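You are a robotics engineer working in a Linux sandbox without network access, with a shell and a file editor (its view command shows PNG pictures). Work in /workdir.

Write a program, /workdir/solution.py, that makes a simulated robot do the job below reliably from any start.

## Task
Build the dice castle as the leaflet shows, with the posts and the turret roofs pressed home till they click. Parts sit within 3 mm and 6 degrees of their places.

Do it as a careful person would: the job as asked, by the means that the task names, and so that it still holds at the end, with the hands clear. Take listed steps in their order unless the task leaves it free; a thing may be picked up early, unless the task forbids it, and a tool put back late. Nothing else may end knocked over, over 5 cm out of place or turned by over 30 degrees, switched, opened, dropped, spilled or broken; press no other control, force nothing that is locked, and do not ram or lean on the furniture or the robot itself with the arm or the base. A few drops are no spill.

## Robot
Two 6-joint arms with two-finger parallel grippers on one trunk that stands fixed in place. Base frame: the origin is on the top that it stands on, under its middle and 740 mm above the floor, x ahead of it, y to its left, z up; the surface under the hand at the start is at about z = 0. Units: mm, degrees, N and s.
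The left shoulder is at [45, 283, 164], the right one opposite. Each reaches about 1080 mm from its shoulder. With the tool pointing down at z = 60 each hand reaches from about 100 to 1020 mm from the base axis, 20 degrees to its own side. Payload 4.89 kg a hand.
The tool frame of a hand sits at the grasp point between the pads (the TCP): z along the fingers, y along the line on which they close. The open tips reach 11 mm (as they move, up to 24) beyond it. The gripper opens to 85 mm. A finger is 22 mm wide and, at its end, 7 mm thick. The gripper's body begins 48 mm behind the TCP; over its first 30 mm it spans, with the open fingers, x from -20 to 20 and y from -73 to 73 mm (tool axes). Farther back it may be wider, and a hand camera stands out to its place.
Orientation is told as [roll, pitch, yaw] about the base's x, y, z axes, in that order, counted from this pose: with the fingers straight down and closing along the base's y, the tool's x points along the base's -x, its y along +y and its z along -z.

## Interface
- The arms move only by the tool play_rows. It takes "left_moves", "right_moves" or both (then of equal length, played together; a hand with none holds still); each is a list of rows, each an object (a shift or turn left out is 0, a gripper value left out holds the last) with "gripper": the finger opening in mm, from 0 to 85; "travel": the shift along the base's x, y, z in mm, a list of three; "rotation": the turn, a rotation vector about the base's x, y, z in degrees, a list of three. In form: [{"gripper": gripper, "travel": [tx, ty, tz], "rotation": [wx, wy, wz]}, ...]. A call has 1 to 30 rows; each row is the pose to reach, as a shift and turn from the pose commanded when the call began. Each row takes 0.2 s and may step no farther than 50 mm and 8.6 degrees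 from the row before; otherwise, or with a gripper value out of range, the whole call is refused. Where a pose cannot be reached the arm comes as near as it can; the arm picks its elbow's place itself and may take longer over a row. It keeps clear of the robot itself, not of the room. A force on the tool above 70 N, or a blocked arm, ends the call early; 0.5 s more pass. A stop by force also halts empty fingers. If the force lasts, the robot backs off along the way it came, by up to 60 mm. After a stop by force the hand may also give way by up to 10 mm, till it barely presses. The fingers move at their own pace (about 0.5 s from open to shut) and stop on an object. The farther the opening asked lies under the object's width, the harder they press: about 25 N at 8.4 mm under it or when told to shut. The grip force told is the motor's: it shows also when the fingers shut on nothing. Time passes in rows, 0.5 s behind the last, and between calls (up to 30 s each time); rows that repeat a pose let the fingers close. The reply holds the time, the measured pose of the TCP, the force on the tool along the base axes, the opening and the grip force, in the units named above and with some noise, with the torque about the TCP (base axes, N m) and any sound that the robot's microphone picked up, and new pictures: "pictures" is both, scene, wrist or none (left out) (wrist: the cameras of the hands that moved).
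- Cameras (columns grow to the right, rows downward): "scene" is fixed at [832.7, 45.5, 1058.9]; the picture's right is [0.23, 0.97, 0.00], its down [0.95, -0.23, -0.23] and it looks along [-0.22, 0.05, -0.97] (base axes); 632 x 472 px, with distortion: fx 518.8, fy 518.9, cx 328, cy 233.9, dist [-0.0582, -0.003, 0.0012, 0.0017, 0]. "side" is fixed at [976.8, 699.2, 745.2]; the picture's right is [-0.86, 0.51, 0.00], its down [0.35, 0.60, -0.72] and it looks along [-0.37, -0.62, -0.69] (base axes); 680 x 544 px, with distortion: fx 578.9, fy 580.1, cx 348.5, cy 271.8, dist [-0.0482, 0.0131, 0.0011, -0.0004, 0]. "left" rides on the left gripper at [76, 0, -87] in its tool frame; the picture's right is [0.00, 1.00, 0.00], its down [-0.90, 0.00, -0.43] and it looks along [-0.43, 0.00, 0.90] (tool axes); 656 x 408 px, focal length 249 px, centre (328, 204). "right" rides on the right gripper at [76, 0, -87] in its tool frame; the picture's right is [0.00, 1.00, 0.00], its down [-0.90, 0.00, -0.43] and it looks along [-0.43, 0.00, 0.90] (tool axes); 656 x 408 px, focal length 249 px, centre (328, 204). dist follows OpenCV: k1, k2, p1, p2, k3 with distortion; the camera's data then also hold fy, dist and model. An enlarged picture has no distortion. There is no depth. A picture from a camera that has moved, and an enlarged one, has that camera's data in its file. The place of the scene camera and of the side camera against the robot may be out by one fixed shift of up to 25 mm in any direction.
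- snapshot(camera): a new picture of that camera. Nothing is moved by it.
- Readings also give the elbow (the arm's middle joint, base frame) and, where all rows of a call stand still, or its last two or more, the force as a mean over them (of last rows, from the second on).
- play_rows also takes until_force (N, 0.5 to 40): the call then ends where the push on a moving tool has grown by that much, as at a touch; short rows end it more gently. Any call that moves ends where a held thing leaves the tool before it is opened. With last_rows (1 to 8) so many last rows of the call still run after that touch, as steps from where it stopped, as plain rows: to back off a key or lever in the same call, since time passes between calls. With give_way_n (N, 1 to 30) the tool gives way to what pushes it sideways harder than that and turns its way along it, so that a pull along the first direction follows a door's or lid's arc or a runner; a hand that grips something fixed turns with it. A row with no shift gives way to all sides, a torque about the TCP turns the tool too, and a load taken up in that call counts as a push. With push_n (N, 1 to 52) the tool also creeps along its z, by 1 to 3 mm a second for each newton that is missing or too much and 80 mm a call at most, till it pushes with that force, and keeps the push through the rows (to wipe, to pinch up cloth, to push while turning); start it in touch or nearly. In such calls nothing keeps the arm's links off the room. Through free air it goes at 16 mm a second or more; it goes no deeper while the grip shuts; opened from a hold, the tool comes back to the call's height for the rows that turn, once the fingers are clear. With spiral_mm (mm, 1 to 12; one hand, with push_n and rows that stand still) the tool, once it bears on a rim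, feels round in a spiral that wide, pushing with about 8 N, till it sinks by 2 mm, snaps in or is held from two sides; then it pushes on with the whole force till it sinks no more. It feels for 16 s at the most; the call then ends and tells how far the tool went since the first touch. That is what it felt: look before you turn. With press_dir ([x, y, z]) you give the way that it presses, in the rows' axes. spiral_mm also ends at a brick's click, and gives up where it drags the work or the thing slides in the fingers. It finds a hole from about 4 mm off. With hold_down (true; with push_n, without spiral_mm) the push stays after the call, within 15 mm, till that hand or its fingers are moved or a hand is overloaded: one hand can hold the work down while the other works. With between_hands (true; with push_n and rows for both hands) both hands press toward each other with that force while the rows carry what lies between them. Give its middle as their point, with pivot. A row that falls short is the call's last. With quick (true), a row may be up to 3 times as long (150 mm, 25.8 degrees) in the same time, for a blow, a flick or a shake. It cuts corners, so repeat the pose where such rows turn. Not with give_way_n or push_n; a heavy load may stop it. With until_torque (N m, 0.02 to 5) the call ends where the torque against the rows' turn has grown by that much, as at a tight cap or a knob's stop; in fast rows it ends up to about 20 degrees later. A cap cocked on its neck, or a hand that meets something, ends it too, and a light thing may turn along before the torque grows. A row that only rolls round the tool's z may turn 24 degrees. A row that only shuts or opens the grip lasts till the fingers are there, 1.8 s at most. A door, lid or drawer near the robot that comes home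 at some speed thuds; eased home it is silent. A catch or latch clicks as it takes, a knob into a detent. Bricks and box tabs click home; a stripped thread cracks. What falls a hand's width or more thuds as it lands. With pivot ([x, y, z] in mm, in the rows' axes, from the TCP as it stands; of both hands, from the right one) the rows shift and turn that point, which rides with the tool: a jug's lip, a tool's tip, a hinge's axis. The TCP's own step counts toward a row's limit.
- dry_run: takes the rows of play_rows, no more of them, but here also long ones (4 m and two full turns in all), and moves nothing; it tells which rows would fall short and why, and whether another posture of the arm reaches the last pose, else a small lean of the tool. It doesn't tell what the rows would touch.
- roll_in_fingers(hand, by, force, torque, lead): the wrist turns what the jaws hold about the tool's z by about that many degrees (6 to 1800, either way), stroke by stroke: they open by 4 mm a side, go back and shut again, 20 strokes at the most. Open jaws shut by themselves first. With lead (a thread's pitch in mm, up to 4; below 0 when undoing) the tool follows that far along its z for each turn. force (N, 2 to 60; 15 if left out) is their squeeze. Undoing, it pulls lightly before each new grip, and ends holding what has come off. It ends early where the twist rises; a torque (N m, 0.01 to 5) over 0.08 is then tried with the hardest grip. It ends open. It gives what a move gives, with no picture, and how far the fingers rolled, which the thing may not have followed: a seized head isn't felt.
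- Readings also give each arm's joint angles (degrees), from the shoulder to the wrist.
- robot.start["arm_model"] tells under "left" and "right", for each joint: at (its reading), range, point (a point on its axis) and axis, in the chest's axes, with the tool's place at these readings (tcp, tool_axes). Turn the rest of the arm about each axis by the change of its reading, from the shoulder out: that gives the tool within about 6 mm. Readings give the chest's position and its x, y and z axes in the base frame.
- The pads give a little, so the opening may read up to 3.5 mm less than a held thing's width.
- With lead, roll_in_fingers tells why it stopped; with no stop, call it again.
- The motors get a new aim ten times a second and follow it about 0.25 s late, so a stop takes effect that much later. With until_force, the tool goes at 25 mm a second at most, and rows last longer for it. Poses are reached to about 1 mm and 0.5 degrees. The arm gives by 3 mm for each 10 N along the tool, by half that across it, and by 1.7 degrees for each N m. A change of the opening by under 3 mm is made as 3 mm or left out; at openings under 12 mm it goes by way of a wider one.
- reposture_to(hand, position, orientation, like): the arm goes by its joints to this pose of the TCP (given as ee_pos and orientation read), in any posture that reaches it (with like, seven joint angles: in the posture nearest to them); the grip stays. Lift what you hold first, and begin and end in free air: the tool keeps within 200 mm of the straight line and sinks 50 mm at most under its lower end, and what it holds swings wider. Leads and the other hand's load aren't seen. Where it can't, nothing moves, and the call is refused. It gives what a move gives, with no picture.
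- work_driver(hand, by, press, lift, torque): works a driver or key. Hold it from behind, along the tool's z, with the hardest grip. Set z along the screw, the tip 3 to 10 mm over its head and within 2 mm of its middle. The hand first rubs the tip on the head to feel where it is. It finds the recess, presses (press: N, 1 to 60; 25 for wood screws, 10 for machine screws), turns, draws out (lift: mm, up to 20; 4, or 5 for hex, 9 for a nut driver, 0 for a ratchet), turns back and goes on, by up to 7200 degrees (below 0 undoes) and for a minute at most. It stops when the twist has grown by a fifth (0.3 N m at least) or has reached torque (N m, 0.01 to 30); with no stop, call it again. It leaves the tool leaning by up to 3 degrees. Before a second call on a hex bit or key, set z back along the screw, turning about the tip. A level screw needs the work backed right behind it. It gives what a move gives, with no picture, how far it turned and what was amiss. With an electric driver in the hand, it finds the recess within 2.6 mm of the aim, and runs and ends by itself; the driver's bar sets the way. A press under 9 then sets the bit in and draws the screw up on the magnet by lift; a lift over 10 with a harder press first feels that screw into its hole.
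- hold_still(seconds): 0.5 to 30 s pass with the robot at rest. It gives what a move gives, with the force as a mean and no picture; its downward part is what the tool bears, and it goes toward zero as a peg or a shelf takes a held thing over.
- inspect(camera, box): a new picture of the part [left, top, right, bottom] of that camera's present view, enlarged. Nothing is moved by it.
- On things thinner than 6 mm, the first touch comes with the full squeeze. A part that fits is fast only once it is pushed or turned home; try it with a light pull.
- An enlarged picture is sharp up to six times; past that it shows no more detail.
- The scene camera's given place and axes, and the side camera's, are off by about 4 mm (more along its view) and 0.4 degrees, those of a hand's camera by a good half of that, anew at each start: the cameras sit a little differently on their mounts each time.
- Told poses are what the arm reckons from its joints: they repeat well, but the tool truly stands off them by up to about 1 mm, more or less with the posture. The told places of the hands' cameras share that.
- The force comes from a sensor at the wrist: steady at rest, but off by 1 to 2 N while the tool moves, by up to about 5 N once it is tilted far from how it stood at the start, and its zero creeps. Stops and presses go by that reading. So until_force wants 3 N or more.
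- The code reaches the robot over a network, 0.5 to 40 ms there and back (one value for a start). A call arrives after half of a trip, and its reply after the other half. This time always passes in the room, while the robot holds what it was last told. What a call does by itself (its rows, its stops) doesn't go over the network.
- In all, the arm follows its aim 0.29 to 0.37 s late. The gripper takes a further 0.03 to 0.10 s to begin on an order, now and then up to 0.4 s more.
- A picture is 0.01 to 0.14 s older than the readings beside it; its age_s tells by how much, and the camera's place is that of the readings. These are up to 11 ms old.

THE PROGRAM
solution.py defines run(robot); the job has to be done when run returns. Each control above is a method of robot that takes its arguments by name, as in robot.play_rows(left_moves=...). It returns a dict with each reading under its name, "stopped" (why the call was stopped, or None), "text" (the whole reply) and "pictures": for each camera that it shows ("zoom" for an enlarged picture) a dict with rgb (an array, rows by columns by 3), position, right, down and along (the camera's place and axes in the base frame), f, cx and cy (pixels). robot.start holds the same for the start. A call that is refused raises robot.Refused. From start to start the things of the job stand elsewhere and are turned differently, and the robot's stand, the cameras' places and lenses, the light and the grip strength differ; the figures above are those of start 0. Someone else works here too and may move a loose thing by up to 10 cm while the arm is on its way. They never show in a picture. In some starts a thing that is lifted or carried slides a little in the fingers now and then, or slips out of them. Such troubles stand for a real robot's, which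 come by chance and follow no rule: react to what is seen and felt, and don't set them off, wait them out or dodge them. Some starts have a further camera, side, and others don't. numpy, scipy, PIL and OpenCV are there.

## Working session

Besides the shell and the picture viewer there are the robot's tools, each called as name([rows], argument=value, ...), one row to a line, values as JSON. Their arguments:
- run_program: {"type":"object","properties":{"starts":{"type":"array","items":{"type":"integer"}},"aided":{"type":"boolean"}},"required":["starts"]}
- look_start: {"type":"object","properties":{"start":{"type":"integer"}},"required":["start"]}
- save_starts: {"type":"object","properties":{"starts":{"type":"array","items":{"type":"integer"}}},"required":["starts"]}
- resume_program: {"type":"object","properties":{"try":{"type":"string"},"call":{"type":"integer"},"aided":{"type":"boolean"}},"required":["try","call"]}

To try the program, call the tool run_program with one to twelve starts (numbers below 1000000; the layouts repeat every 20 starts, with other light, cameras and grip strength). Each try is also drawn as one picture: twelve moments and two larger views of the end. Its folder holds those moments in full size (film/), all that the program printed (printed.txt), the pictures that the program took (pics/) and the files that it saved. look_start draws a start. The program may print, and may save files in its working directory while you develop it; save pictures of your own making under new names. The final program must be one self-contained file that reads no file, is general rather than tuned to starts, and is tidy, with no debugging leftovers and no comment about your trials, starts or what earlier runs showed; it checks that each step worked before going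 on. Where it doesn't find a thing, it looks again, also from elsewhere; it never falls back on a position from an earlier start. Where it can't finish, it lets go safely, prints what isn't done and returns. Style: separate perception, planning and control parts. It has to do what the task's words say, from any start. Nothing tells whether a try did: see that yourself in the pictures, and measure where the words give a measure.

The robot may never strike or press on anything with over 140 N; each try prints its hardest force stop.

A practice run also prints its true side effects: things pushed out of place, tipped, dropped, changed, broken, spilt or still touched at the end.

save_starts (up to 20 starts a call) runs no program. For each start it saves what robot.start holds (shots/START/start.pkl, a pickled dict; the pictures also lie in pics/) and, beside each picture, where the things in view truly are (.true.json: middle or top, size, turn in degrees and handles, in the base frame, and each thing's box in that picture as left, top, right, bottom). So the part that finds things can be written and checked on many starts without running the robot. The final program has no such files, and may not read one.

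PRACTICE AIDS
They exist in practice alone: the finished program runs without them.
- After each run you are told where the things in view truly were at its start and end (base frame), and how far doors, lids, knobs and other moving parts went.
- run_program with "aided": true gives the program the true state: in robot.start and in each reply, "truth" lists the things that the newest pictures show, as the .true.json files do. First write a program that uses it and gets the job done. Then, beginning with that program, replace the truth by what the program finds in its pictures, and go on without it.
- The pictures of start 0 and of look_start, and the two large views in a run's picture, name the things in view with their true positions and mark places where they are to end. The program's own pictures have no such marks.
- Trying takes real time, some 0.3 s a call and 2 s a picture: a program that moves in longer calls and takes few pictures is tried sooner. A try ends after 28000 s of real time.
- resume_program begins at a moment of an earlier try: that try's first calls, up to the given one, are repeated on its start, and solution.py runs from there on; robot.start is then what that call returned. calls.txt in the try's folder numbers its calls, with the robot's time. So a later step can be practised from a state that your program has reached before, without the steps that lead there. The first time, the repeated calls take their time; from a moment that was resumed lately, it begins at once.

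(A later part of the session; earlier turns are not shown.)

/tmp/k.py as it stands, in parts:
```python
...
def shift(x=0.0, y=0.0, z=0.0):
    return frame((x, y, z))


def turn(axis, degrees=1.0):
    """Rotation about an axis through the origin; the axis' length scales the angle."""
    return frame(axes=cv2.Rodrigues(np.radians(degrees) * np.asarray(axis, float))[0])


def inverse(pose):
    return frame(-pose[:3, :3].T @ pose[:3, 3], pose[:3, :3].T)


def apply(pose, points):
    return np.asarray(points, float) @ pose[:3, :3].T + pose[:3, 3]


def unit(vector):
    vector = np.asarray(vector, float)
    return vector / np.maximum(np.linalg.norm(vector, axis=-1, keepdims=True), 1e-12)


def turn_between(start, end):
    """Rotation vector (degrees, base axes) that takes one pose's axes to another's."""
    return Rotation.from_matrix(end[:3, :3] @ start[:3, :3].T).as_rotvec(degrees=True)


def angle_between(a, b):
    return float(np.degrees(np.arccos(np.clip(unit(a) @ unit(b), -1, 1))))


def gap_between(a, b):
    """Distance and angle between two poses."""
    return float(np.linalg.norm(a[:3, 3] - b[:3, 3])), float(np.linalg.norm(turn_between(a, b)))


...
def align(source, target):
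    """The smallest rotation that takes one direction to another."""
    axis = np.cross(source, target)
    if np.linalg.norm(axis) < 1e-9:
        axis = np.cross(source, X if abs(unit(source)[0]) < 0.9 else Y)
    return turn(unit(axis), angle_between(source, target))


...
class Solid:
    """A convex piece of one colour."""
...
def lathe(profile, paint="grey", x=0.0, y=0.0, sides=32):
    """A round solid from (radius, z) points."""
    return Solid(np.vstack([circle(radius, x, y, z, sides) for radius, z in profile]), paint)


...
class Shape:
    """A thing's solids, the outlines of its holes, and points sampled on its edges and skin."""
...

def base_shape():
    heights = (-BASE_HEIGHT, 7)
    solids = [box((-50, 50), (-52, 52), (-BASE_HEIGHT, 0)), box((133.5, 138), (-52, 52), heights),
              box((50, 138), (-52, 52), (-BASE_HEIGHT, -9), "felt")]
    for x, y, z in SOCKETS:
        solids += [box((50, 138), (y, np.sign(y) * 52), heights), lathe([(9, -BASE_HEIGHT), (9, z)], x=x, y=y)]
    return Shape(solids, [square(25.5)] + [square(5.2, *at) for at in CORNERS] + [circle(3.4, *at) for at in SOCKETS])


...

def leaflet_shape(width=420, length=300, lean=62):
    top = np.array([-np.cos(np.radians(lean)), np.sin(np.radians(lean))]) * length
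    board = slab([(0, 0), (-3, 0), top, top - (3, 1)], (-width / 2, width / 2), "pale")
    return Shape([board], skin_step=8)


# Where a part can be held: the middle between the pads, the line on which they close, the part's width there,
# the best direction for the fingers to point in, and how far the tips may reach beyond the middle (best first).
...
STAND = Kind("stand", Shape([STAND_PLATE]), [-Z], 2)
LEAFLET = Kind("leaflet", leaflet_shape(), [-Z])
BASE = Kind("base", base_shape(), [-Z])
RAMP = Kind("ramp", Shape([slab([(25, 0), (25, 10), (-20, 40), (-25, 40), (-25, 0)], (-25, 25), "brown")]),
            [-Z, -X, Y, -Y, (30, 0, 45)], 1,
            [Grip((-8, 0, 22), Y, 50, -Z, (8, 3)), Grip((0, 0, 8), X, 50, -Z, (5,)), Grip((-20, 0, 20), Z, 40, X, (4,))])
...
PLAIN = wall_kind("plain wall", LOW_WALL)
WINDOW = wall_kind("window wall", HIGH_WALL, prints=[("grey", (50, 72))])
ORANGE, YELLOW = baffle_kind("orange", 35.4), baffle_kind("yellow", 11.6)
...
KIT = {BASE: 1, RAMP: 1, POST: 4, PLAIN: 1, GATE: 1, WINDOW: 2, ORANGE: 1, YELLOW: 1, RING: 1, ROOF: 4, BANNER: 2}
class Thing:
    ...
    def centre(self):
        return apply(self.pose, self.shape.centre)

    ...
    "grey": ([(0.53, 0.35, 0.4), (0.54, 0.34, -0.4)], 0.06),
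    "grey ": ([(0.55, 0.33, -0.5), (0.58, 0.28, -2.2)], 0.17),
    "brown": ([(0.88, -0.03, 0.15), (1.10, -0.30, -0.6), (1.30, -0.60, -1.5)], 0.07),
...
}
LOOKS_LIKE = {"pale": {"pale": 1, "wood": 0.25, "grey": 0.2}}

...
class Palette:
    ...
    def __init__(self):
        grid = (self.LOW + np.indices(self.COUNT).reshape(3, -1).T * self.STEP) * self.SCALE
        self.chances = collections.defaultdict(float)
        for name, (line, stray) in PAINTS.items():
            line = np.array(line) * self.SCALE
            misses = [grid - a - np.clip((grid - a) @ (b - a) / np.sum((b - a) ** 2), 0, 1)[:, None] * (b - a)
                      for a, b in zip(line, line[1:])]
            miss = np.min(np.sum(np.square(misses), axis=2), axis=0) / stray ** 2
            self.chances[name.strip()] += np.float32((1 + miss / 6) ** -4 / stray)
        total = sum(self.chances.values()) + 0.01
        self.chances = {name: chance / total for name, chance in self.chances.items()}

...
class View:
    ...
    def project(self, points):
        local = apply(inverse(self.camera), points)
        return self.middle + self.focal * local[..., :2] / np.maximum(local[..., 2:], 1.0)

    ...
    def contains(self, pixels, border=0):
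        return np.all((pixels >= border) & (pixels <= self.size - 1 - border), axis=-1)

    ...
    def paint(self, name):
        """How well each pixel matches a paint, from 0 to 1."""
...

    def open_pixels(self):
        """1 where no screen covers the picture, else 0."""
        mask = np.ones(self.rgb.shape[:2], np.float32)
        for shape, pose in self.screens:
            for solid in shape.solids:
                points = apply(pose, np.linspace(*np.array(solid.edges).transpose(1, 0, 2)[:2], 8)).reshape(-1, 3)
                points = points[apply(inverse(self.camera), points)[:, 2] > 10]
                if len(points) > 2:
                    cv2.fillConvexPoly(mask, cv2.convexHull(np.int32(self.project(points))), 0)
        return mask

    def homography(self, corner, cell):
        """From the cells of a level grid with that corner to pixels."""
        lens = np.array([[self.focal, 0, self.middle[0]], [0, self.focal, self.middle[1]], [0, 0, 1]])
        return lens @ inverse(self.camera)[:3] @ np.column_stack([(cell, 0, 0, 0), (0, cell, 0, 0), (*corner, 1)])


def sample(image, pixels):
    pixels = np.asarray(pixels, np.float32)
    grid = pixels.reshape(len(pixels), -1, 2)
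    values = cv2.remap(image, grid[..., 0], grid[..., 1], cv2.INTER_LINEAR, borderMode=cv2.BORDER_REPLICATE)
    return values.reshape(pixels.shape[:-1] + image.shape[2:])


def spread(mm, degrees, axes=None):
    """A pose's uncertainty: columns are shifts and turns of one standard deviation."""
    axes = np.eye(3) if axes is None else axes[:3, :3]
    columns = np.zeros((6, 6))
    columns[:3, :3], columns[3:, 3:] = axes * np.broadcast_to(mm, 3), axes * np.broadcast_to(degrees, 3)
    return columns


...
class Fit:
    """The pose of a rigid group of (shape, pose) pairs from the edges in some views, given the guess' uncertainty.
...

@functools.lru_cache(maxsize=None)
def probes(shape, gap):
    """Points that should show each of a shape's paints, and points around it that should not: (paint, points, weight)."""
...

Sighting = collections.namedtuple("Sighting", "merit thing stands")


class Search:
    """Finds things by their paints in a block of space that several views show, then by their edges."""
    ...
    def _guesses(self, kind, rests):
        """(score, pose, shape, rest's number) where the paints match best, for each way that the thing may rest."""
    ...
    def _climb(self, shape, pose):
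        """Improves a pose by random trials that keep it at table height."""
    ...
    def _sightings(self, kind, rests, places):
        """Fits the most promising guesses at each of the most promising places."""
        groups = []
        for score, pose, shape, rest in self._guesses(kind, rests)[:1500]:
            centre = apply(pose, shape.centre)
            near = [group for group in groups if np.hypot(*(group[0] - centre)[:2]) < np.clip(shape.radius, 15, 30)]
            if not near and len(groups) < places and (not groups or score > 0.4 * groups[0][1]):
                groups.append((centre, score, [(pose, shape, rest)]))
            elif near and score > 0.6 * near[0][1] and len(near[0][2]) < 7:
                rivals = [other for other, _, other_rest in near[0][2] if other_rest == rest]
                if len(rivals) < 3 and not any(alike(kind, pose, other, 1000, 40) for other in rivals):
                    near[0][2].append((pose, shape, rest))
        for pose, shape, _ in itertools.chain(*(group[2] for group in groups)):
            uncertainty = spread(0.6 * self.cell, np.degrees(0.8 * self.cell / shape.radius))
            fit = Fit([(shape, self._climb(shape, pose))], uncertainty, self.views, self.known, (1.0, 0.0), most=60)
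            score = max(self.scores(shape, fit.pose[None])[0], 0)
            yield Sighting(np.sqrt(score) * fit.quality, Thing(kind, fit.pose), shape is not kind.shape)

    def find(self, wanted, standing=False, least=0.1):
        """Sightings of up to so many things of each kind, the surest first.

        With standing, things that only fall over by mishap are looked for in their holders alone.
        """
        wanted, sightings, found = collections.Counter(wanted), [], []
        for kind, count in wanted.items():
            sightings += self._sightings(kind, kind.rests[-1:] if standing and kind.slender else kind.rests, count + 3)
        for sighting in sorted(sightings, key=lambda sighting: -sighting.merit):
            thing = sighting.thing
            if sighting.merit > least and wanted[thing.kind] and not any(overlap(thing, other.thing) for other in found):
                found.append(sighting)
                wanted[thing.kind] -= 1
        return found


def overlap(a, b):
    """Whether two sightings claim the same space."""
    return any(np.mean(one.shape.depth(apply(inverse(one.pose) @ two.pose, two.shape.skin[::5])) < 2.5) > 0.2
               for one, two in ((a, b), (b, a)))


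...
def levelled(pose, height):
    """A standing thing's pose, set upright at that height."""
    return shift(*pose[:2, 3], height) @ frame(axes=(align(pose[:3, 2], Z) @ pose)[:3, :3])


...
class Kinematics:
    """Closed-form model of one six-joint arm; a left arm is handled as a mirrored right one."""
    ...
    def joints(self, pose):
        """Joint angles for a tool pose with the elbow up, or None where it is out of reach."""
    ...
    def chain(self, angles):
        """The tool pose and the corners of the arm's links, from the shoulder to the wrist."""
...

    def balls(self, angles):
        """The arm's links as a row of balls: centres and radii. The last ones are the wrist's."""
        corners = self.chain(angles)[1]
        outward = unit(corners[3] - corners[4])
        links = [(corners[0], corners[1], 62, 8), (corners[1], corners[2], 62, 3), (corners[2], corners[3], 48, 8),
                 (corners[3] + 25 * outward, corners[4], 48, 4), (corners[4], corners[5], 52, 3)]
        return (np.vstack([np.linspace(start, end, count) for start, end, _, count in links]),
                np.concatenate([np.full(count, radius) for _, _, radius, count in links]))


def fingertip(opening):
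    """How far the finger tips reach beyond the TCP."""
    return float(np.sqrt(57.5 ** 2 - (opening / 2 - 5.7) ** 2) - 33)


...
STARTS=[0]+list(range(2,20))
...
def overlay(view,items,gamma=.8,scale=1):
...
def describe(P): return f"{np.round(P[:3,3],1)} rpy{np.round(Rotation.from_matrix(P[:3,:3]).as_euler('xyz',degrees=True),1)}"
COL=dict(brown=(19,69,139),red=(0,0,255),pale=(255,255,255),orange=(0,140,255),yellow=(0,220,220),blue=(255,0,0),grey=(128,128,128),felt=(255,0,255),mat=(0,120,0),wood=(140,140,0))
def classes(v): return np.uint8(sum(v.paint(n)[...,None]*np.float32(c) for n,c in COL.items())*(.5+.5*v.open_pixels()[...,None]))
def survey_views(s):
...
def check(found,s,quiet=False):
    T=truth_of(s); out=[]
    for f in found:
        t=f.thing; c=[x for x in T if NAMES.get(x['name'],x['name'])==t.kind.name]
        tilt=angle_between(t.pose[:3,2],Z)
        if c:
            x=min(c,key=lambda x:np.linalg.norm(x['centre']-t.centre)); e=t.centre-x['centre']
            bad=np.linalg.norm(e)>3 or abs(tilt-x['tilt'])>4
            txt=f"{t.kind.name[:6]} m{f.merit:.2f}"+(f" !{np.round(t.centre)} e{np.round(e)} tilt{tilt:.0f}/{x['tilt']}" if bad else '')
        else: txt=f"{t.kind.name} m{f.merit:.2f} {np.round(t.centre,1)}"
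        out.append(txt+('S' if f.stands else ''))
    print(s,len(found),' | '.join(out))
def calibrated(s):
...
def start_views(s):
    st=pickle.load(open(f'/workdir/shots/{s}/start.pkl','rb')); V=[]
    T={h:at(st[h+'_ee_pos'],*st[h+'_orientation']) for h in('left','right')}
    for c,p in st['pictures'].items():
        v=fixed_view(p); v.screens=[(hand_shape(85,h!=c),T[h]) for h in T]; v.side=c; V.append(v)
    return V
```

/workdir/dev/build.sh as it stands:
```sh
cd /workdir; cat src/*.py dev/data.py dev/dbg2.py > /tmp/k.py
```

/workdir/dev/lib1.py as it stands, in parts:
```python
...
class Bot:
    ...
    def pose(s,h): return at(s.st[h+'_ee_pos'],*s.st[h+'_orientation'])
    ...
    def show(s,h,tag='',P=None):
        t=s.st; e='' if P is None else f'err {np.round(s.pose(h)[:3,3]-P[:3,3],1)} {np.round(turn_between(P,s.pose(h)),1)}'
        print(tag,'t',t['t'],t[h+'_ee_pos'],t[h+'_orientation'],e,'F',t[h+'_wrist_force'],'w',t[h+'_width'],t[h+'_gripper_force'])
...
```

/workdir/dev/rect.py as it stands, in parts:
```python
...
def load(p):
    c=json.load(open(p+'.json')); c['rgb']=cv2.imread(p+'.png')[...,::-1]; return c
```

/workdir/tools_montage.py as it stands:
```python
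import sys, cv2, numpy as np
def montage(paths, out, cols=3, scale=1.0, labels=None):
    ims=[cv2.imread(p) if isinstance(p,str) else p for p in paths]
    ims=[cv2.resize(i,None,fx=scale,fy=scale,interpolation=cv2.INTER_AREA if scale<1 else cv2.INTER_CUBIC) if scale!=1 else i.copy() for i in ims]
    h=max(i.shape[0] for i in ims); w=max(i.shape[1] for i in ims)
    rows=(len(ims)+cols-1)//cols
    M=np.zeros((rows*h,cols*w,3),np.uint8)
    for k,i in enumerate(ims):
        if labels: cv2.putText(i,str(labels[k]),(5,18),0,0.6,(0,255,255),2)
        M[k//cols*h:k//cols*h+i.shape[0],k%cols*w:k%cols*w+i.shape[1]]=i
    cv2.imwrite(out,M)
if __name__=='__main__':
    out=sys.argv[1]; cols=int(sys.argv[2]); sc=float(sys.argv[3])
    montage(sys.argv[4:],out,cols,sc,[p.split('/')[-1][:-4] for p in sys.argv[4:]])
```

View /workdir/m1.png

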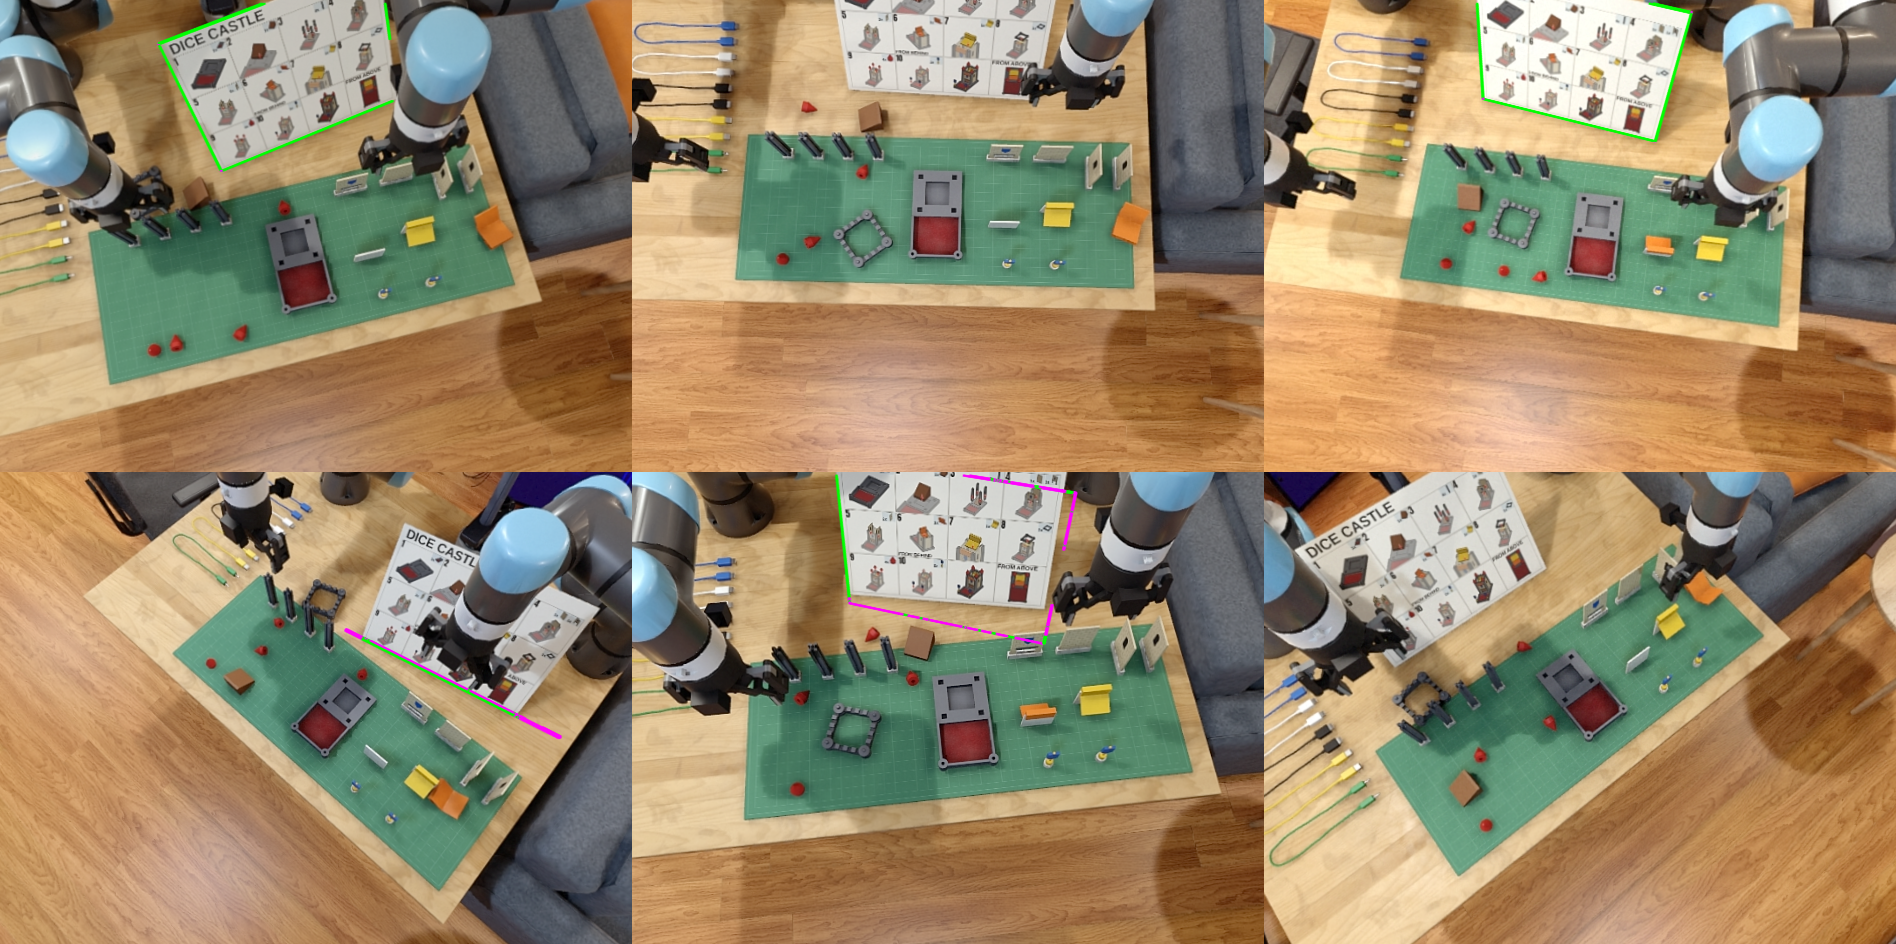

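```bash
cd /workdir; python - <<'E'
s=open('src/c_kit.py').read()
a=s.index("def leaflet_shape"); b=s.index("# Where a part can be held")
s=s[:a]+'''def on_leaflet(across, up):
    """Points of the leaflet's leaning board, from the middle of its lower edge."""
    lean = np.radians(LEAFLET_LEAN)
    return np.multiply.outer(across, Y) + np.multiply.outer(up, (-np.cos(lean), 0, np.sin(lean)))


def leaflet_shape():
    corners = on_leaflet(np.array([-0.5, -0.5, 0.5, 0.5]) * LEAFLET_WIDTH, np.array([0, 1, 0, 1]) * LEAFLET_LENGTH)
    return Shape([Solid(np.vstack([corners, corners - 3 * X]), "pale")], skin_step=8)


'''+s[b:]
s=s.replace("\n\n\ndef base_shape","\nLEAFLET_WIDTH, LEAFLET_LENGTH, LEAFLET_LEAN = 420, 300, 60\n\n\ndef base_shape")
open('src/c_kit.py','w').write(s)
s=open('src/e_find.py').read()
a=s.index("@functools.lru_cache(maxsize=None)\ndef probes")
s=s[:a]+'''def find_leaflet(views):
    """The pose of the leaflet, whose pale board leans back toward the robot; None if it isn't seen."""
    across, up = np.meshgrid(np.linspace(-0.5, 0.5, 10), np.linspace(0, 1, 8))
    rim = (np.abs(across) == 0.5) | (up % 1 == 0)
    inside = on_leaflet(across.ravel() * (LEAFLET_WIDTH - 24), up.ravel() * (LEAFLET_LENGTH - 24) + 12)
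    outside = on_leaflet(across[rim] * (LEAFLET_WIDTH + 50), up[rim] * (LEAFLET_LENGTH + 50) - 25)
    images = [(cv2.blur(cv2.dilate(view.paint("pale"), np.ones((3, 3))), (5, 5)) - 0.55) * view.open_pixels()
              for view in views]

    def merits(places):
        axes = Rotation.from_euler("z", places[:, 2:], degrees=True).as_matrix()
        total = 0
        for (view, image), (points, weight) in itertools.product(zip(views, images), ((inside, 1), (outside, -1))):
            pixels = view.project(np.einsum("nij,pj->npi", axes, points) + places[:, None] * (1, 1, 0))
            total = total + weight * np.sum(sample(image, pixels) * view.contains(pixels), axis=1)
        return total

    dice = np.random.default_rng(0)
    places = dice.uniform((200, -400, -40), (600, 500, 40), (8000, 3))
    for size in (25, 12, 6, 3):
        places = np.repeat(places[np.argsort(-merits(places))[:20]], 50, axis=0)
        places += dice.normal(size=places.shape) * size * (1, 1, 0.25)
    scores = merits(places)
    x, y, heading = places[np.argmax(scores)]
    return shift(x, y) @ turn(Z, heading) if scores.max() > 10 else None


'''+s[a:]
open('src/e_find.py','w').write(s)
s=open('src/f_plan.py').read()
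a=s.index("    def balls(self"); b=s.index("def fingertip")
s=s[:a]+'''    def links(self, angles):
        """The arm's links from the shoulder to the wrist, each as its two ends and its radius."""
        corners = self.chain(angles)[1]
        inward = unit(corners[1] - corners[2])
        return [(corners[0] - 50 * inward, corners[0] + 22 * inward, 62), (corners[0], corners[1], 54),
                (corners[1] + 10 * inward, corners[2], 60), (corners[2], corners[3], 46),
                (corners[3] - 20 * inward, corners[4], 44), (corners[4], corners[5], 44),
                (corners[5], corners[5] - 15 * self.chain(angles)[0][:3, 2], 44)]

    def balls(self, angles):
        """The links as rows of balls: centres and radii."""
        links = list(zip(self.links(angles), (3, 11, 3, 11, 4, 3, 2)))
        return (np.vstack([np.linspace(start, end, count) for (start, end, _), count in links]),
                np.concatenate([np.full(count, radius) for (_, _, radius), count in links]))

    def screens(self, angles):
        """The links as (shape, pose) pairs that stand in a camera's way."""
        return [(rod_shape(round(float(np.linalg.norm(end - start))), radius), shift(*start) @ align(Z, end - start))
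                for start, end, radius in self.links(angles)]


@functools.lru_cache(maxsize=None)
def rod_shape(length, radius):
    return Shape([lathe([(radius, -0.8 * radius), (radius, length + 0.8 * radius)], sides=8)])


'''+s[b:]
open('src/f_plan.py','w').write(s)
s=open('dev/dbg2.py').read()
s=s.replace("for h in T]; v.side=c","for h in T]+[x for h in T for K in [Kinematics(st['arm_model'][h],np.array(st['chest position']))] for x in K.screens(K.joints(T[h]))]; v.side=c")
open('dev/dbg2.py','w').write(s)
E
sh dev/build.sh; cat > /tmp/t.py <<'E'
exec(open('/tmp/k.py').read())
ims=[]; LF={}
for s in STARTS:
    t0=time.time(); V=start_views(s)
    P=find_leaflet(V); P1=find_leaflet([v for v in V if v.side!='side'])
    f=Fit([(LEAFLET.shape,P)],spread((10,10,5),(.3,.3,2)),V[:1]); LF[s]=P
    print(s,describe(P)[:18],describe(P)[-7:],'noside',np.round(gap_between(P,P1)),'fit',describe(f.pose),round(f.support,2),round(time.time()-t0,1))
    if s in(0,3,11,14,16,18): ims.append(np.uint8(overlay(V[0],[(LEAFLET.shape,f.pose)])*(.6+.4*V[0].open_pixels()[...,None])))
montage(ims,'m1.png',3,.8); pickle.dump(LF,open('dev/leaflets.pkl','wb'))
E
python /tmp/t.py
```

```text
0 [376.  116.3   0.    10.6] noside [11.  3.] fit [3.682e+02 1.177e+02 1.000e-01] rpy[ 0.1 -0.1 10.4] 0.99 1.3
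2 [359.  107.1   0.    15.4] noside [15.  1.] fit [356.6  98.5   9.2] rpy[-0.  -0.1 14.7] 0.97 1.4
3 [407.2 147.4   0.   0. 0.] noside [10.  2.] fit [392.8 127.9   3. ] rpy[-0.1 -0.  -2.5] 1.0 1.4
4 [374.5 133.8   0.  .  8.3] noside [2. 1.] fit [369.1 143.2   4.6] rpy[ 0.  -0.1  8.5] 0.98 1.3
5 [257.  -61.6   0.   -29.8] noside [121.  40.] fit [253.9 -59.5   0.3] rpy[  0.    0.  -29.2] 0.11 1.2
6 [356.  116.1   0.  .  4.2] noside [40. 41.] fit [350.1 100.8   1.5] rpy[0.  0.  3.3] 0.99 1.2
7 [400.9  27.7   0.   0. 4.] noside [11.  0.] fit [396.4  34.4  -3.3] rpy[-0.   0.   3.3] 0.95 1.3
8 [376.1 107.    0.    -7.3] noside [7. 1.] fit [371.  103.2   7.9] rpy[ 0.1  0.  -7.2] 0.98 1.2
9 [377.  166.7   0.    -5.9] noside [10.  0.] fit [361.7 160.8  -9.3] rpy[-0.   0.  -5.9] 0.99 1.2
10 [419.6  69.4   0.    -5.4] noside [1. 0.] fit [414.3  74.9   2.9] rpy[-0.1  0.  -3.8] 0.99 1.2
11 [370.8 103.8   0.  .  2.8] noside [7. 1.] fit [ 3.676e+02  1.024e+02 -1.000e-01] rpy[-0.1  0.   3. ] 0.95 1.2
12 [373.6  54.6   0.  .  0.2] noside [4. 0.] fit [364.1  42.6   1.7] rpy[-0.   0.   0.1] 0.99 1.2
13 [385.8  75.9   0.  .  6.4] noside [10.  4.] fit [384.9  84.9  -6.5] rpy[-0.   0.  11.7] 0.93 1.2
14 [387.1 157.    0.    11.4] noside [1. 0.] fit [382.9 168.3   2.5] rpy[ 0.   0.  11.8] 0.96 1.3
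15 [400.1 156.4   0.  .  5.6] noside [27.  4.] fit [397.7 148.5   2.6] rpy[0.  0.  7.1] 0.92 1.2
16 [379.1  34.8   0.   -10.3] noside [3. 1.] fit [368.6  28.1  -5.9] rpy[  0.1  -0.  -11.1] 1.0 1.3
17 [372.1  62.7   0.    15.8] noside [1. 0.] fit [363.9  60.9   2.9] rpy[-0.  -0.  14.9] 0.99 1.2
18 [322.4 -57.4   0.    -4.6] noside [9. 4.] fit [320.1 -53.8   1.8] rpy[ 0.1 -0.  -0.8] 0.98 1.2
19 [365.4 160.    0.  .  3.7] noside [19.  4.] fit [366.2 171.9   3.2] rpy[ 0.  -0.   7.2] 0.99 1.2
```

View /workdir/m1.png

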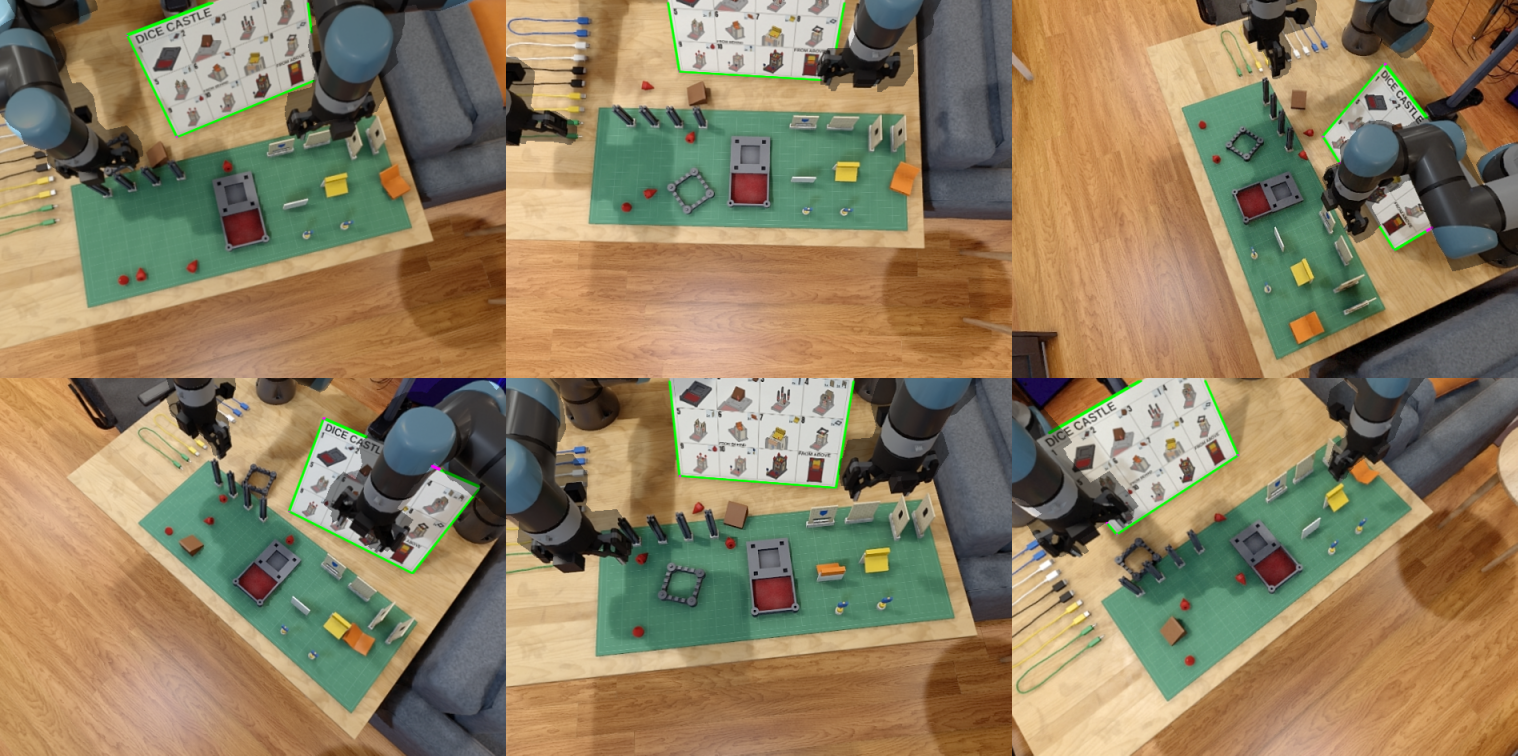

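```bash
cd /workdir; cat > /tmp/t.py <<'E'
exec(open('/tmp/k.py').read())
ims=[]
for s in (5,6):
    V=start_views(s); ims+=[V[0].rgb[...,::-1].copy(),classes(V[0]),np.uint8(np.dstack([V[0].paint('pale')]*3)*255)]
    print(np.exp(V[0].mat))
montage(ims,'m1.png',3,.7)
E
python /tmp/t.py
```

```text
[ 71.000015 132.00002  102.99999 ]
[ 64.      114.00001  81.99999]
```

View /workdir/m1.png

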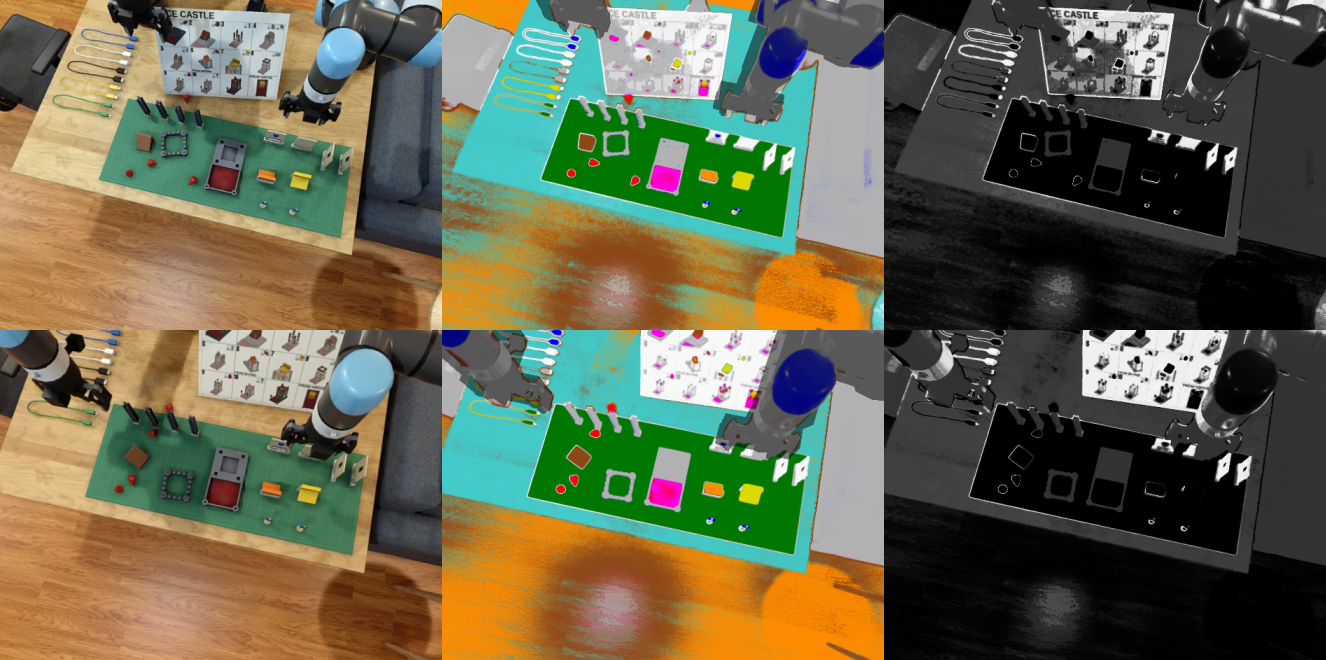

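```bash
cd /workdir; python - <<'E'
s=open('src/d_fit.py').read()
s=s.replace('"grey ": ([(0.55','"dark": ([(0.55')
s=s.replace('LOOKS_LIKE = {"pale": {"pale": 1, "wood": 0.25, "grey": 0.2}}','''LOOKS_LIKE = {"pale": {"pale": 1, "wood": 0.25, "grey": 0.3}, "paper": {"pale": 1, "grey": 1},
              "grey": {"grey": 1, "dark": 1}}''')
s=s.replace("self.chances = collections.defaultdict(float)","self.chances = {}").replace("self.chances[name.strip()] += ","self.chances[name] = ")
open('src/d_fit.py','w').write(s)
s=open('src/c_kit.py').read()
s=s.replace('corners - 3 * X]), "pale")','corners - 3 * X]), "paper")')
open('src/c_kit.py','w').write(s)
s=open('src/e_find.py').read()
a=s.index("def find_leaflet"); b=s.index("@functools.lru_cache(maxsize=None)\ndef probes")
s=s[:a]+'''def find_leaflet(view):
    """The pose of the leaflet, whose board leans back toward the robot; None if it isn't seen well."""
    across, up = np.meshgrid(np.linspace(-0.5, 0.5, 10), np.linspace(0, 1, 8))
    rim = (np.abs(across) == 0.5) | (up % 1 == 0)
    inside = on_leaflet(across.ravel() * (LEAFLET_WIDTH - 24), up.ravel() * (LEAFLET_LENGTH - 24) + 12)
    outside = on_leaflet(across[rim] * (LEAFLET_WIDTH + 50), up[rim] * (LEAFLET_LENGTH + 50) - 25)
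    image = (cv2.blur(view.paint("paper"), (5, 5)) - 0.4) * view.open_pixels()

    def merits(places):
        axes = Rotation.from_euler("z", places[:, 2:], degrees=True).as_matrix()
        pixels = [view.project(np.einsum("nij,pj->npi", axes, points) + places[:, None] * (1, 1, 0))
                  for points in (inside, outside)]
        return np.subtract(*(np.sum(sample(image, spots) * view.contains(spots), axis=1) for spots in pixels))

    dice, fits = np.random.default_rng(0), []
    for heading in (-40, -20, 0, 20, 40):
        places = dice.uniform((200, -400, heading - 10), (600, 500, heading + 10), (2000, 3))
        for size in (25, 12, 6, 3):
            places = np.repeat(places[np.argsort(-merits(places))[:10]], 40, axis=0)
            places += dice.normal(size=places.shape) * size * (1, 1, 0.25)
        x, y, heading = places[np.argmax(merits(places))]
        fits.append(Fit([(LEAFLET.shape, shift(x, y) @ turn(Z, heading))], spread((12, 12, 3), (0.2, 0.2, 2.5)), [view]))
    best = max(fits, key=lambda fit: fit.support ** 2 * sum(matches.count for matches in fit.matches))
    return levelled(best.pose, 0) if best.support > 0.7 else None


'''+s[b:]
open('src/e_find.py','w').write(s)
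s=open('dev/dbg2.py').read()
s=s.replace("sum(v.paint(n)[...,None]*np.float32(c) for n,c in COL.items())","np.clip(sum(v.paint(n)[...,None]*np.float32(c) for n,c in COL.items()),0,255)")
open('dev/dbg2.py','w').write(s)
E
sh dev/build.sh; cat > /tmp/t.py <<'E'
exec(open('/tmp/k.py').read())
LF={}
for s in STARTS:
    t0=time.time(); V=start_views(s)
    P=LF[s]=find_leaflet(V[0])
    print(s,P if P is None else (P[:2,3].round(),round(turn_between(np.eye(4),P)[2],1)),end='; ')
pickle.dump(LF,open('dev/leaflets.pkl','wb')); print()
for s in (0,2,3,8,14,18):
    t0=time.time(); V,mat,half,base,low,high=calibrated(s)
    for v in V: v.screens.append((LEAFLET.shape,LF[s]))
    W=dict(KIT); del W[BASE]; W[STAND]=1
    F=Search(V[1::2],low,high,[base]).find(W,True); check(F,s); print(round(time.time()-t0))
E
python - <<'E'
s=open('/workdir/dev/dbg2.py').read()
s=s.replace("bad=np.linalg.norm(e)>3 or abs(tilt-x['tilt'])>4","bad=np.linalg.norm(e)>4 or abs(tilt-x['tilt'])>8").replace("""(f" !{np.round(t.centre)} e{np.round(e)} tilt{tilt:.0f}/{x['tilt']}" if bad else '')""","""((f" !e{np.round(e).astype(int)}" if np.linalg.norm(e)<25 else f" @{np.round(t.centre).astype(int)}")+f" t{tilt:.0f}/{x['tilt']}" if bad else '')""").replace("{np.round(t.centre,1)}","{np.round(t.centre).astype(int)}").replace(" m{f.merit:.2f}"," {f.merit*100:.0f}")
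open('/workdir/dev/dbg2.py','w').write(s)
E
sh dev/build.sh; python /tmp/t.py
```

```text
0 (array([368., 118.]), np.float64(10.4)); 2 (array([356.,  98.]), np.float64(14.6)); 3 (array([393., 128.]), np.float64(-2.5)); 4 (array([368., 143.]), np.float64(8.6)); 5 (array([372., -38.]), np.float64(10.0)); 6 (array([349., 100.]), np.float64(3.3)); 7 (array([397.,  35.]), np.float64(3.2)); 8 (array([370., 103.]), np.float64(-7.1)); 9 (array([363., 161.]), np.float64(-5.9)); 10 (array([414.,  75.]), np.float64(-3.9)); 11 (array([368., 102.]), np.float64(3.0)); 12 (array([364.,  43.]), np.float64(0.1)); 13 (array([388.,  86.]), np.float64(11.7)); 14 (array([383., 168.]), np.float64(11.8)); 15 (array([397., 148.]), np.float64(7.1)); 16 (array([369.,  28.]), np.float64(-11.1)); 17 (array([364.,  61.]), np.float64(14.8)); 18 (array([320., -54.]), np.float64(-0.8)); 19 (array([366., 172.]), np.float64(7.1)); 
0 17 orange 44 | roof 39 @[ 729 -285   21] t9/115 | roof 34 | roof 34 @[ 723 -240   14] t114/115 | roof 32 | post 25 !e[-2 -1 -4] t0/0S | post 25S | banner 24S | post 23S | stand 22 [651 175  35] | post 22S | banner 22S | plain  21 @[530 359  61] t1/2S | gate w 16S | ring 16 | window 16S | yellow 14 @[634 285  32] t101/2
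18
2 18 roof 55 @[ 731 -285   21] t2/115 | ramp 36 | roof 35 | post 31S | roof 30 | post 30S | roof 29 @[486 -58  14] t117/115 | post 28S | post 24S | ring 20 !e[ 1  1 -9] t180/0 | banner 20S | orange 19 | stand 18 [528 358  36] | window 16 @[384  59  57] t9/1S | banner 15S | plain  15 @[529 419  61] t2/2S | gate w 13S | window 13 @[357  64  61] t9/1S
17
3 18 roof 49 @[ 778 -186   21] t4/115 | orange 34 | roof 34 | roof 31 @[ 739 -123   12] t115/115 | ramp 31 | roof 26 | post 25 !e[-2 -1 -4] t1/0S | post 25S | plain  24 @[579 459  55] t1/2S | banner 24S | post 23S | post 22S | stand 21 [700 276  36] | banner 20S | ring 19 | window 15 !e[-1  1  6] t4/1S | gate w 15S | yellow 11 @[649 385  58] t1/3S
14
8 18 roof 39 @[ 727 -136   21] t6/115 | roof 35 | roof 29 @[735  71  12] t116/0 | ramp 26 | post 25S | stand 24 [531 507  33] | banner 23S | post 22 !e[-2 -1 -3] t1/0S | post 21S | roof 20 !e[ 5 -2  8] t17/115 | post 19S | banner 19S | ring 18 | plain  16 @[528 567  52] t10/2S | gate w 16S | yellow 12 @[598 435  59] t1/2S | window 11 !e[ 2 14  0] t5/1S | orange 11 @[649 324  26] t151/1
14
14 17 roof 43 @[ 729 -286   22] t5/115 | roof 35 @[ 625 -219   13] t115/115 | roof 35 | roof 34 | post 27S | ramp 27 !e[  7  -1 -14] t149/0 | orange 26 | post 25S | post 25S | post 24S | banner 21S | stand 20 [651 175  35] | banner 19S | plain  18 @[530 359  61] t1/2S | ring 15 | gate w 15S | window 12S
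17
18 16 roof 40 @[ 728 -284   19] t25/115 | ramp 30 | roof 29 | roof 28 | roof 27 @[ 600 -213   13] t115/115 | orange 24 | post 22S | post 22S | post 21 !e[-1 -1 -4] t1/0S | post 20S | plain  20 @[529 359  62] t1/2S | stand 18 [651 176  35] | banner 18S | banner 16S | ring 15 | gate w 13S
16
```

```bash
cd /workdir; python - <<'E'
s=open('src/e_find.py').read()
a=s.index("        for pose, shape, _ in itertools.chain("); b=s.index("def overlap(")
s=s[:a]+'''        for pose, shape, _ in itertools.chain(*(group[2] for group in groups)):
            uncertainty = spread(0.6 * self.cell, np.degrees(0.8 * self.cell / shape.radius))
            fit = Fit([(shape, self._climb(shape, pose))], uncertainty, self.views, self.known, (1.0, 0.0), most=60)
            if fit.support > 0.35:
                yield Sighting(Thing(kind, fit.pose), shape, self.views)

    def find(self, wanted, standing=False):
        """Sightings of up to so many things of each kind: those that explain most of what the views show.

        With standing, things that only fall over by mishap are looked for in their holders alone.
        """
        wanted, sightings, found = collections.Counter(wanted), [], []
        unexplained = [view.open_pixels().copy() for view in self.views]
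        for thing in self.known:
            Sighting(thing, thing.shape, self.views).claim(unexplained)
        for kind, count in wanted.items():
            sightings += self._sightings(kind, kind.rests[-1:] if standing and kind.slender else kind.rests, count + 3)
        while sightings := [sighting for sighting in sightings if sighting.weigh(unexplained) > 0.12]:
            best = max(sightings, key=lambda sighting: sighting.gain)
            best.claim(unexplained)
            found.append(best)
            wanted[best.thing.kind] -= 1
            sightings = [other for other in sightings if wanted[other.thing.kind] and not overlap(best.thing, other.thing)]
        return found


'''+s[b:]
s=s.replace('''Sighting = collections.namedtuple("Sighting", "merit thing stands")
''','''class Sighting:
    """A thing that may be there (with its holder, if it stands in one), and the pixels that speak for and against it."""

    def __init__(self, thing, shape, views):
        self.thing, self.stands, self.gain = thing, shape is not thing.shape, 0.0
        self.patches = []
        for view in views:
            outlines = [view.outline(solid, thing.pose) for solid in shape.solids]
            corners = np.vstack(outlines)
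            low = np.clip(corners.min(axis=0, initial=1e4), 0, view.size).astype(int)
            high = np.clip(corners.max(axis=0, initial=0) + 2, low, view.size).astype(int)
            window = np.s_[low[1]:high[1], low[0]:high[0]]
            covered, match = np.zeros((2, *(high - low)[::-1]), np.float32)
            for solid, outline in zip(shape.solids, outlines):
                if len(outline) and covered.size:
                    mask = cv2.fillConvexPoly(np.zeros_like(covered), np.int32(16 * (outline - low)), 1, shift=4)
                    covered, match = np.maximum(covered, mask), np.maximum(match, mask * view.paint(solid.paint)[window])
            self.patches.append((window, covered, match - 0.4 * covered))

    def weigh(self, unexplained):
        """Sums up the evidence in pixels that nothing else explains; returns it per pixel covered."""
        self.gain = sum(np.sum(votes * mask[window]) for (window, _, votes), mask in zip(self.patches, unexplained))
        area = sum(np.sum(covered * (0.3 + 0.7 * mask[window])) for (window, covered, _), mask in zip(self.patches, unexplained))
        self.merit = self.gain / max(area, 50)
        return self.merit

    def claim(self, unexplained):
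        for (window, _, votes), mask in zip(self.patches, unexplained):
            mask[window][votes > 0] = 0
''')
open('src/e_find.py','w').write(s)
s=open('src/d_fit.py').read()
a=s.index("    def open_pixels(self"); b=s.index("    def homography")
s=s[:a]+'''    def outline(self, solid, pose):
        """The corners, in pixels, of the outline of as much of a solid as lies before the camera."""
        points = apply(pose, solid.vertices)
        ahead = lambda points: apply(inverse(self.camera), points)[:, 2] > 10
        if not ahead(points).all():
            points = apply(pose, np.linspace(*np.array(solid.edges).transpose(1, 0, 2)[:2], 8)).reshape(-1, 3)
            points = points[ahead(points)]
        return cv2.convexHull(np.float32(self.project(points)))[:, 0] if len(points) > 2 else np.zeros((0, 2))

    def open_pixels(self):
        """1 where no screen covers the picture, else 0."""
        if "open" not in self._cache:
            self._cache["open"] = mask = np.ones(self.rgb.shape[:2], np.float32)
            outlines = [self.outline(solid, pose) for shape, pose in self.screens for solid in shape.solids]
            for outline in filter(len, outlines):
                cv2.fillConvexPoly(mask, np.int32(outline), 0)
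        return self._cache["open"]

'''+s[b:]
open('src/d_fit.py','w').write(s)
E
sh dev/build.sh; cat > /tmp/t.py <<'E'
exec(open('/tmp/k.py').read())
LF=pickle.load(open('dev/leaflets.pkl','rb'))
for s in map(int,sys.argv[1:]):
    t0=time.time(); V,mat,half,base,low,high=calibrated(s)
    for v in V: v.screens.append((LEAFLET.shape,LF[s])); v._cache.pop('open',0)
    W=dict(KIT); del W[BASE]; W[STAND]=1
    F=Search(V[1::2],low,high,[base]).find(W,True); check(F,s); print(round(time.time()-t0))
E
export OMP_NUM_THREADS=1; python /tmp/t.py 0 2 3 > /tmp/a & python /tmp/t.py 8 14 18 > /tmp/b; wait; cat /tmp/a /tmp/b
```

```text
0 18 ring 40 | orange 56 | window 42S | ramp 31 !e[  0   3 -13] t133/8 | post 45S | window 38S | plain  26S | gate w 21S | post 40S | post 41S | stand 28 [651 175  35] | post 41 !e[-2 -1 -4] t0/0S | roof 49 | roof 48 | banner 35S | banner 35S | roof 48 @[ 723 -240   14] t114/115 | roof 48 @[ 729 -285   21] t9/115
16
2 18 ring 43 !e[ 1  1 -9] t180/0 | orange 48 | ramp 36 | window 40S | post 44S | window 42S | post 43S | post 41S | gate w 20S | stand 28 [651 175  35] | post 41S | roof 48 | roof 46 | roof 47 @[486 -58  14] t117/115 | banner 33S | plain  32 @[387  44  54] t10/2S | banner 31S | roof 48 @[ 731 -285   21] t2/115
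15
3 18 ring 44 | ramp 48 | orange 54 | window 44S | post 45S | window 46 !e[-1  1  6] t4/1S | gate w 27 @[551 375  55] t2/2S | plain  20 @[551 275  55] t2/2S | post 41S | post 42S | stand 30 [700 276  36] | post 41 !e[-2 -1 -4] t1/0S | roof 47 | roof 45 @[ 739 -123   12] t115/115 | roof 51 | banner 33S | banner 35S | roof 48 @[ 778 -186   21] t4/115
14
8 17 ring 44 | window 42S | ramp 41 | yellow 43 @[636 441  26] t177/2 | post 44S | post 43S | post 39S | gate w 39 @[529 572  55] t3/2S | post 43 !e[-2 -1 -3] t1/0S | window 16 @[501 325  60] t1/1S | stand 35 [494 429  39] | roof 45 | roof 43 @[735  71  12] t116/0 | banner 36S | banner 33S | roof 39 !e[ 9 -6 -2] t131/115 | roof 45 @[ 727 -136   21] t6/115
14
14 17 orange 44 | ring 41 | ramp 40 !e[  7  -1 -14] t149/0 | window 41S | post 44S | window 35S | post 44S | gate w 21S | post 41S | stand 40 [393 -52  34] | post 41S | roof 48 | roof 46 @[ 625 -219   13] t115/115 | roof 48 | banner 34S | banner 35S | roof 46 @[ 729 -286   22] t5/115
14
18 17 ring 43 | orange 46 | window 42S | ramp 39 | post 43S | plain  41 @[527 422  63] t1/2S | post 37S | post 40S | gate w 18S | stand 27 [651 176  35] | post 38 !e[-1 -1 -4] t1/0S | roof 46 | roof 43 | roof 45 @[ 600 -213   13] t115/115 | banner 31S | banner 30S | roof 46 @[ 728 -284   19] t25/115
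16
```

```bash
cd /workdir; cat > /tmp/t.py <<'E'
exec(open('/tmp/k.py').read())
LF=pickle.load(open('dev/leaflets.pkl','rb'))
for s,kinds in((8,(YELLOW,WINDOW,PLAIN)),(14,(RAMP,))):
    V,mat,half,base,low,high=calibrated(s)
    for v in V: v.screens.append((LEAFLET.shape,LF[s])); v._cache.pop('open',0)
    S=Search(V[1::2],low,high,[base]); un=[v.open_pixels() for v in S.views]
    for k in kinds:
        rests=k.rests[-1:] if k.slender else k.rests
        print(k.name,[(round(g[0],2),g[3],apply(g[1],g[2].centre).round().astype(int).tolist()) for g in S._guesses(k,rests)[:6]])
        for x in S._sightings(k,rests,4):
            x.weigh(un); print('  ',x.thing.centre.round(),round(angle_between(x.thing.pose[:3,2],Z)),round(x.merit,2),round(x.gain),x.stands)
    if s==8: ims=[classes(v) for v in V[9::2]]+[v.rgb[...,::-1].copy() for v in V[9::2]]
montage(ims,'m1.png',4,.72)
E
python /tmp/t.py
```

```text
yellow baffle [(np.float64(0.55), 9, [638, 436, 30]), (np.float64(0.54), 8, [639, 435, 30]), (np.float64(0.54), 8, [640, 433, 30]), (np.float64(0.54), 4, [643, 440, 24]), (np.float64(0.54), 9, [638, 436, 30]), (np.float64(0.53), 8, [640, 433, 30])]
   [636. 441.  26.] 177 0.43 4154 False
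   [598. 435.  59.] 1 0.1 1288 True
window wall [(np.float64(0.42), 0, [531, 578, 62]), (np.float64(0.4), 0, [531, 575, 62]), (np.float64(0.39), 0, [537, 578, 62]), (np.float64(0.35), 0, [528, 575, 62]), (np.float64(0.34), 0, [528, 509, 62]), (np.float64(0.34), 0, [537, 575, 62])]
   [532. 583.  62.] 5 0.29 1711 True
   [529. 509.  62.] 2 0.42 4995 True
   [501. 325.  60.] 1 0.16 1728 True
plain wall [(np.float64(0.47), 0, [531, 575, 56]), (np.float64(0.46), 0, [528, 506, 56]), (np.float64(0.46), 0, [528, 572, 56]), (np.float64(0.41), 0, [558, 587, 56]), (np.float64(0.41), 0, [543, 578, 56]), (np.float64(0.41), 0, [528, 566, 56])]
   [528. 567.  52.] 10 0.44 2448 True
   [529. 509.  56.] 2 0.37 4039 True
ramp [(np.float64(0.69), 0, [723, -199, 23]), (np.float64(0.68), 0, [723, -196, 23]), (np.float64(0.68), 1, [718, -198, 28]), (np.float64(0.68), 0, [720, -199, 23]), (np.float64(0.66), 0, [720, -199, 23]), (np.float64(0.65), 1, [718, -197, 28])]
   [ 717. -196.   26.] 2 0.39 7037 False
   [ 717. -192.   29.] 91 0.43 6520 False
   [ 719. -196.   27.] 7 0.41 7419 False
   [ 723. -196.   12.] 149 0.4 7648 False
```

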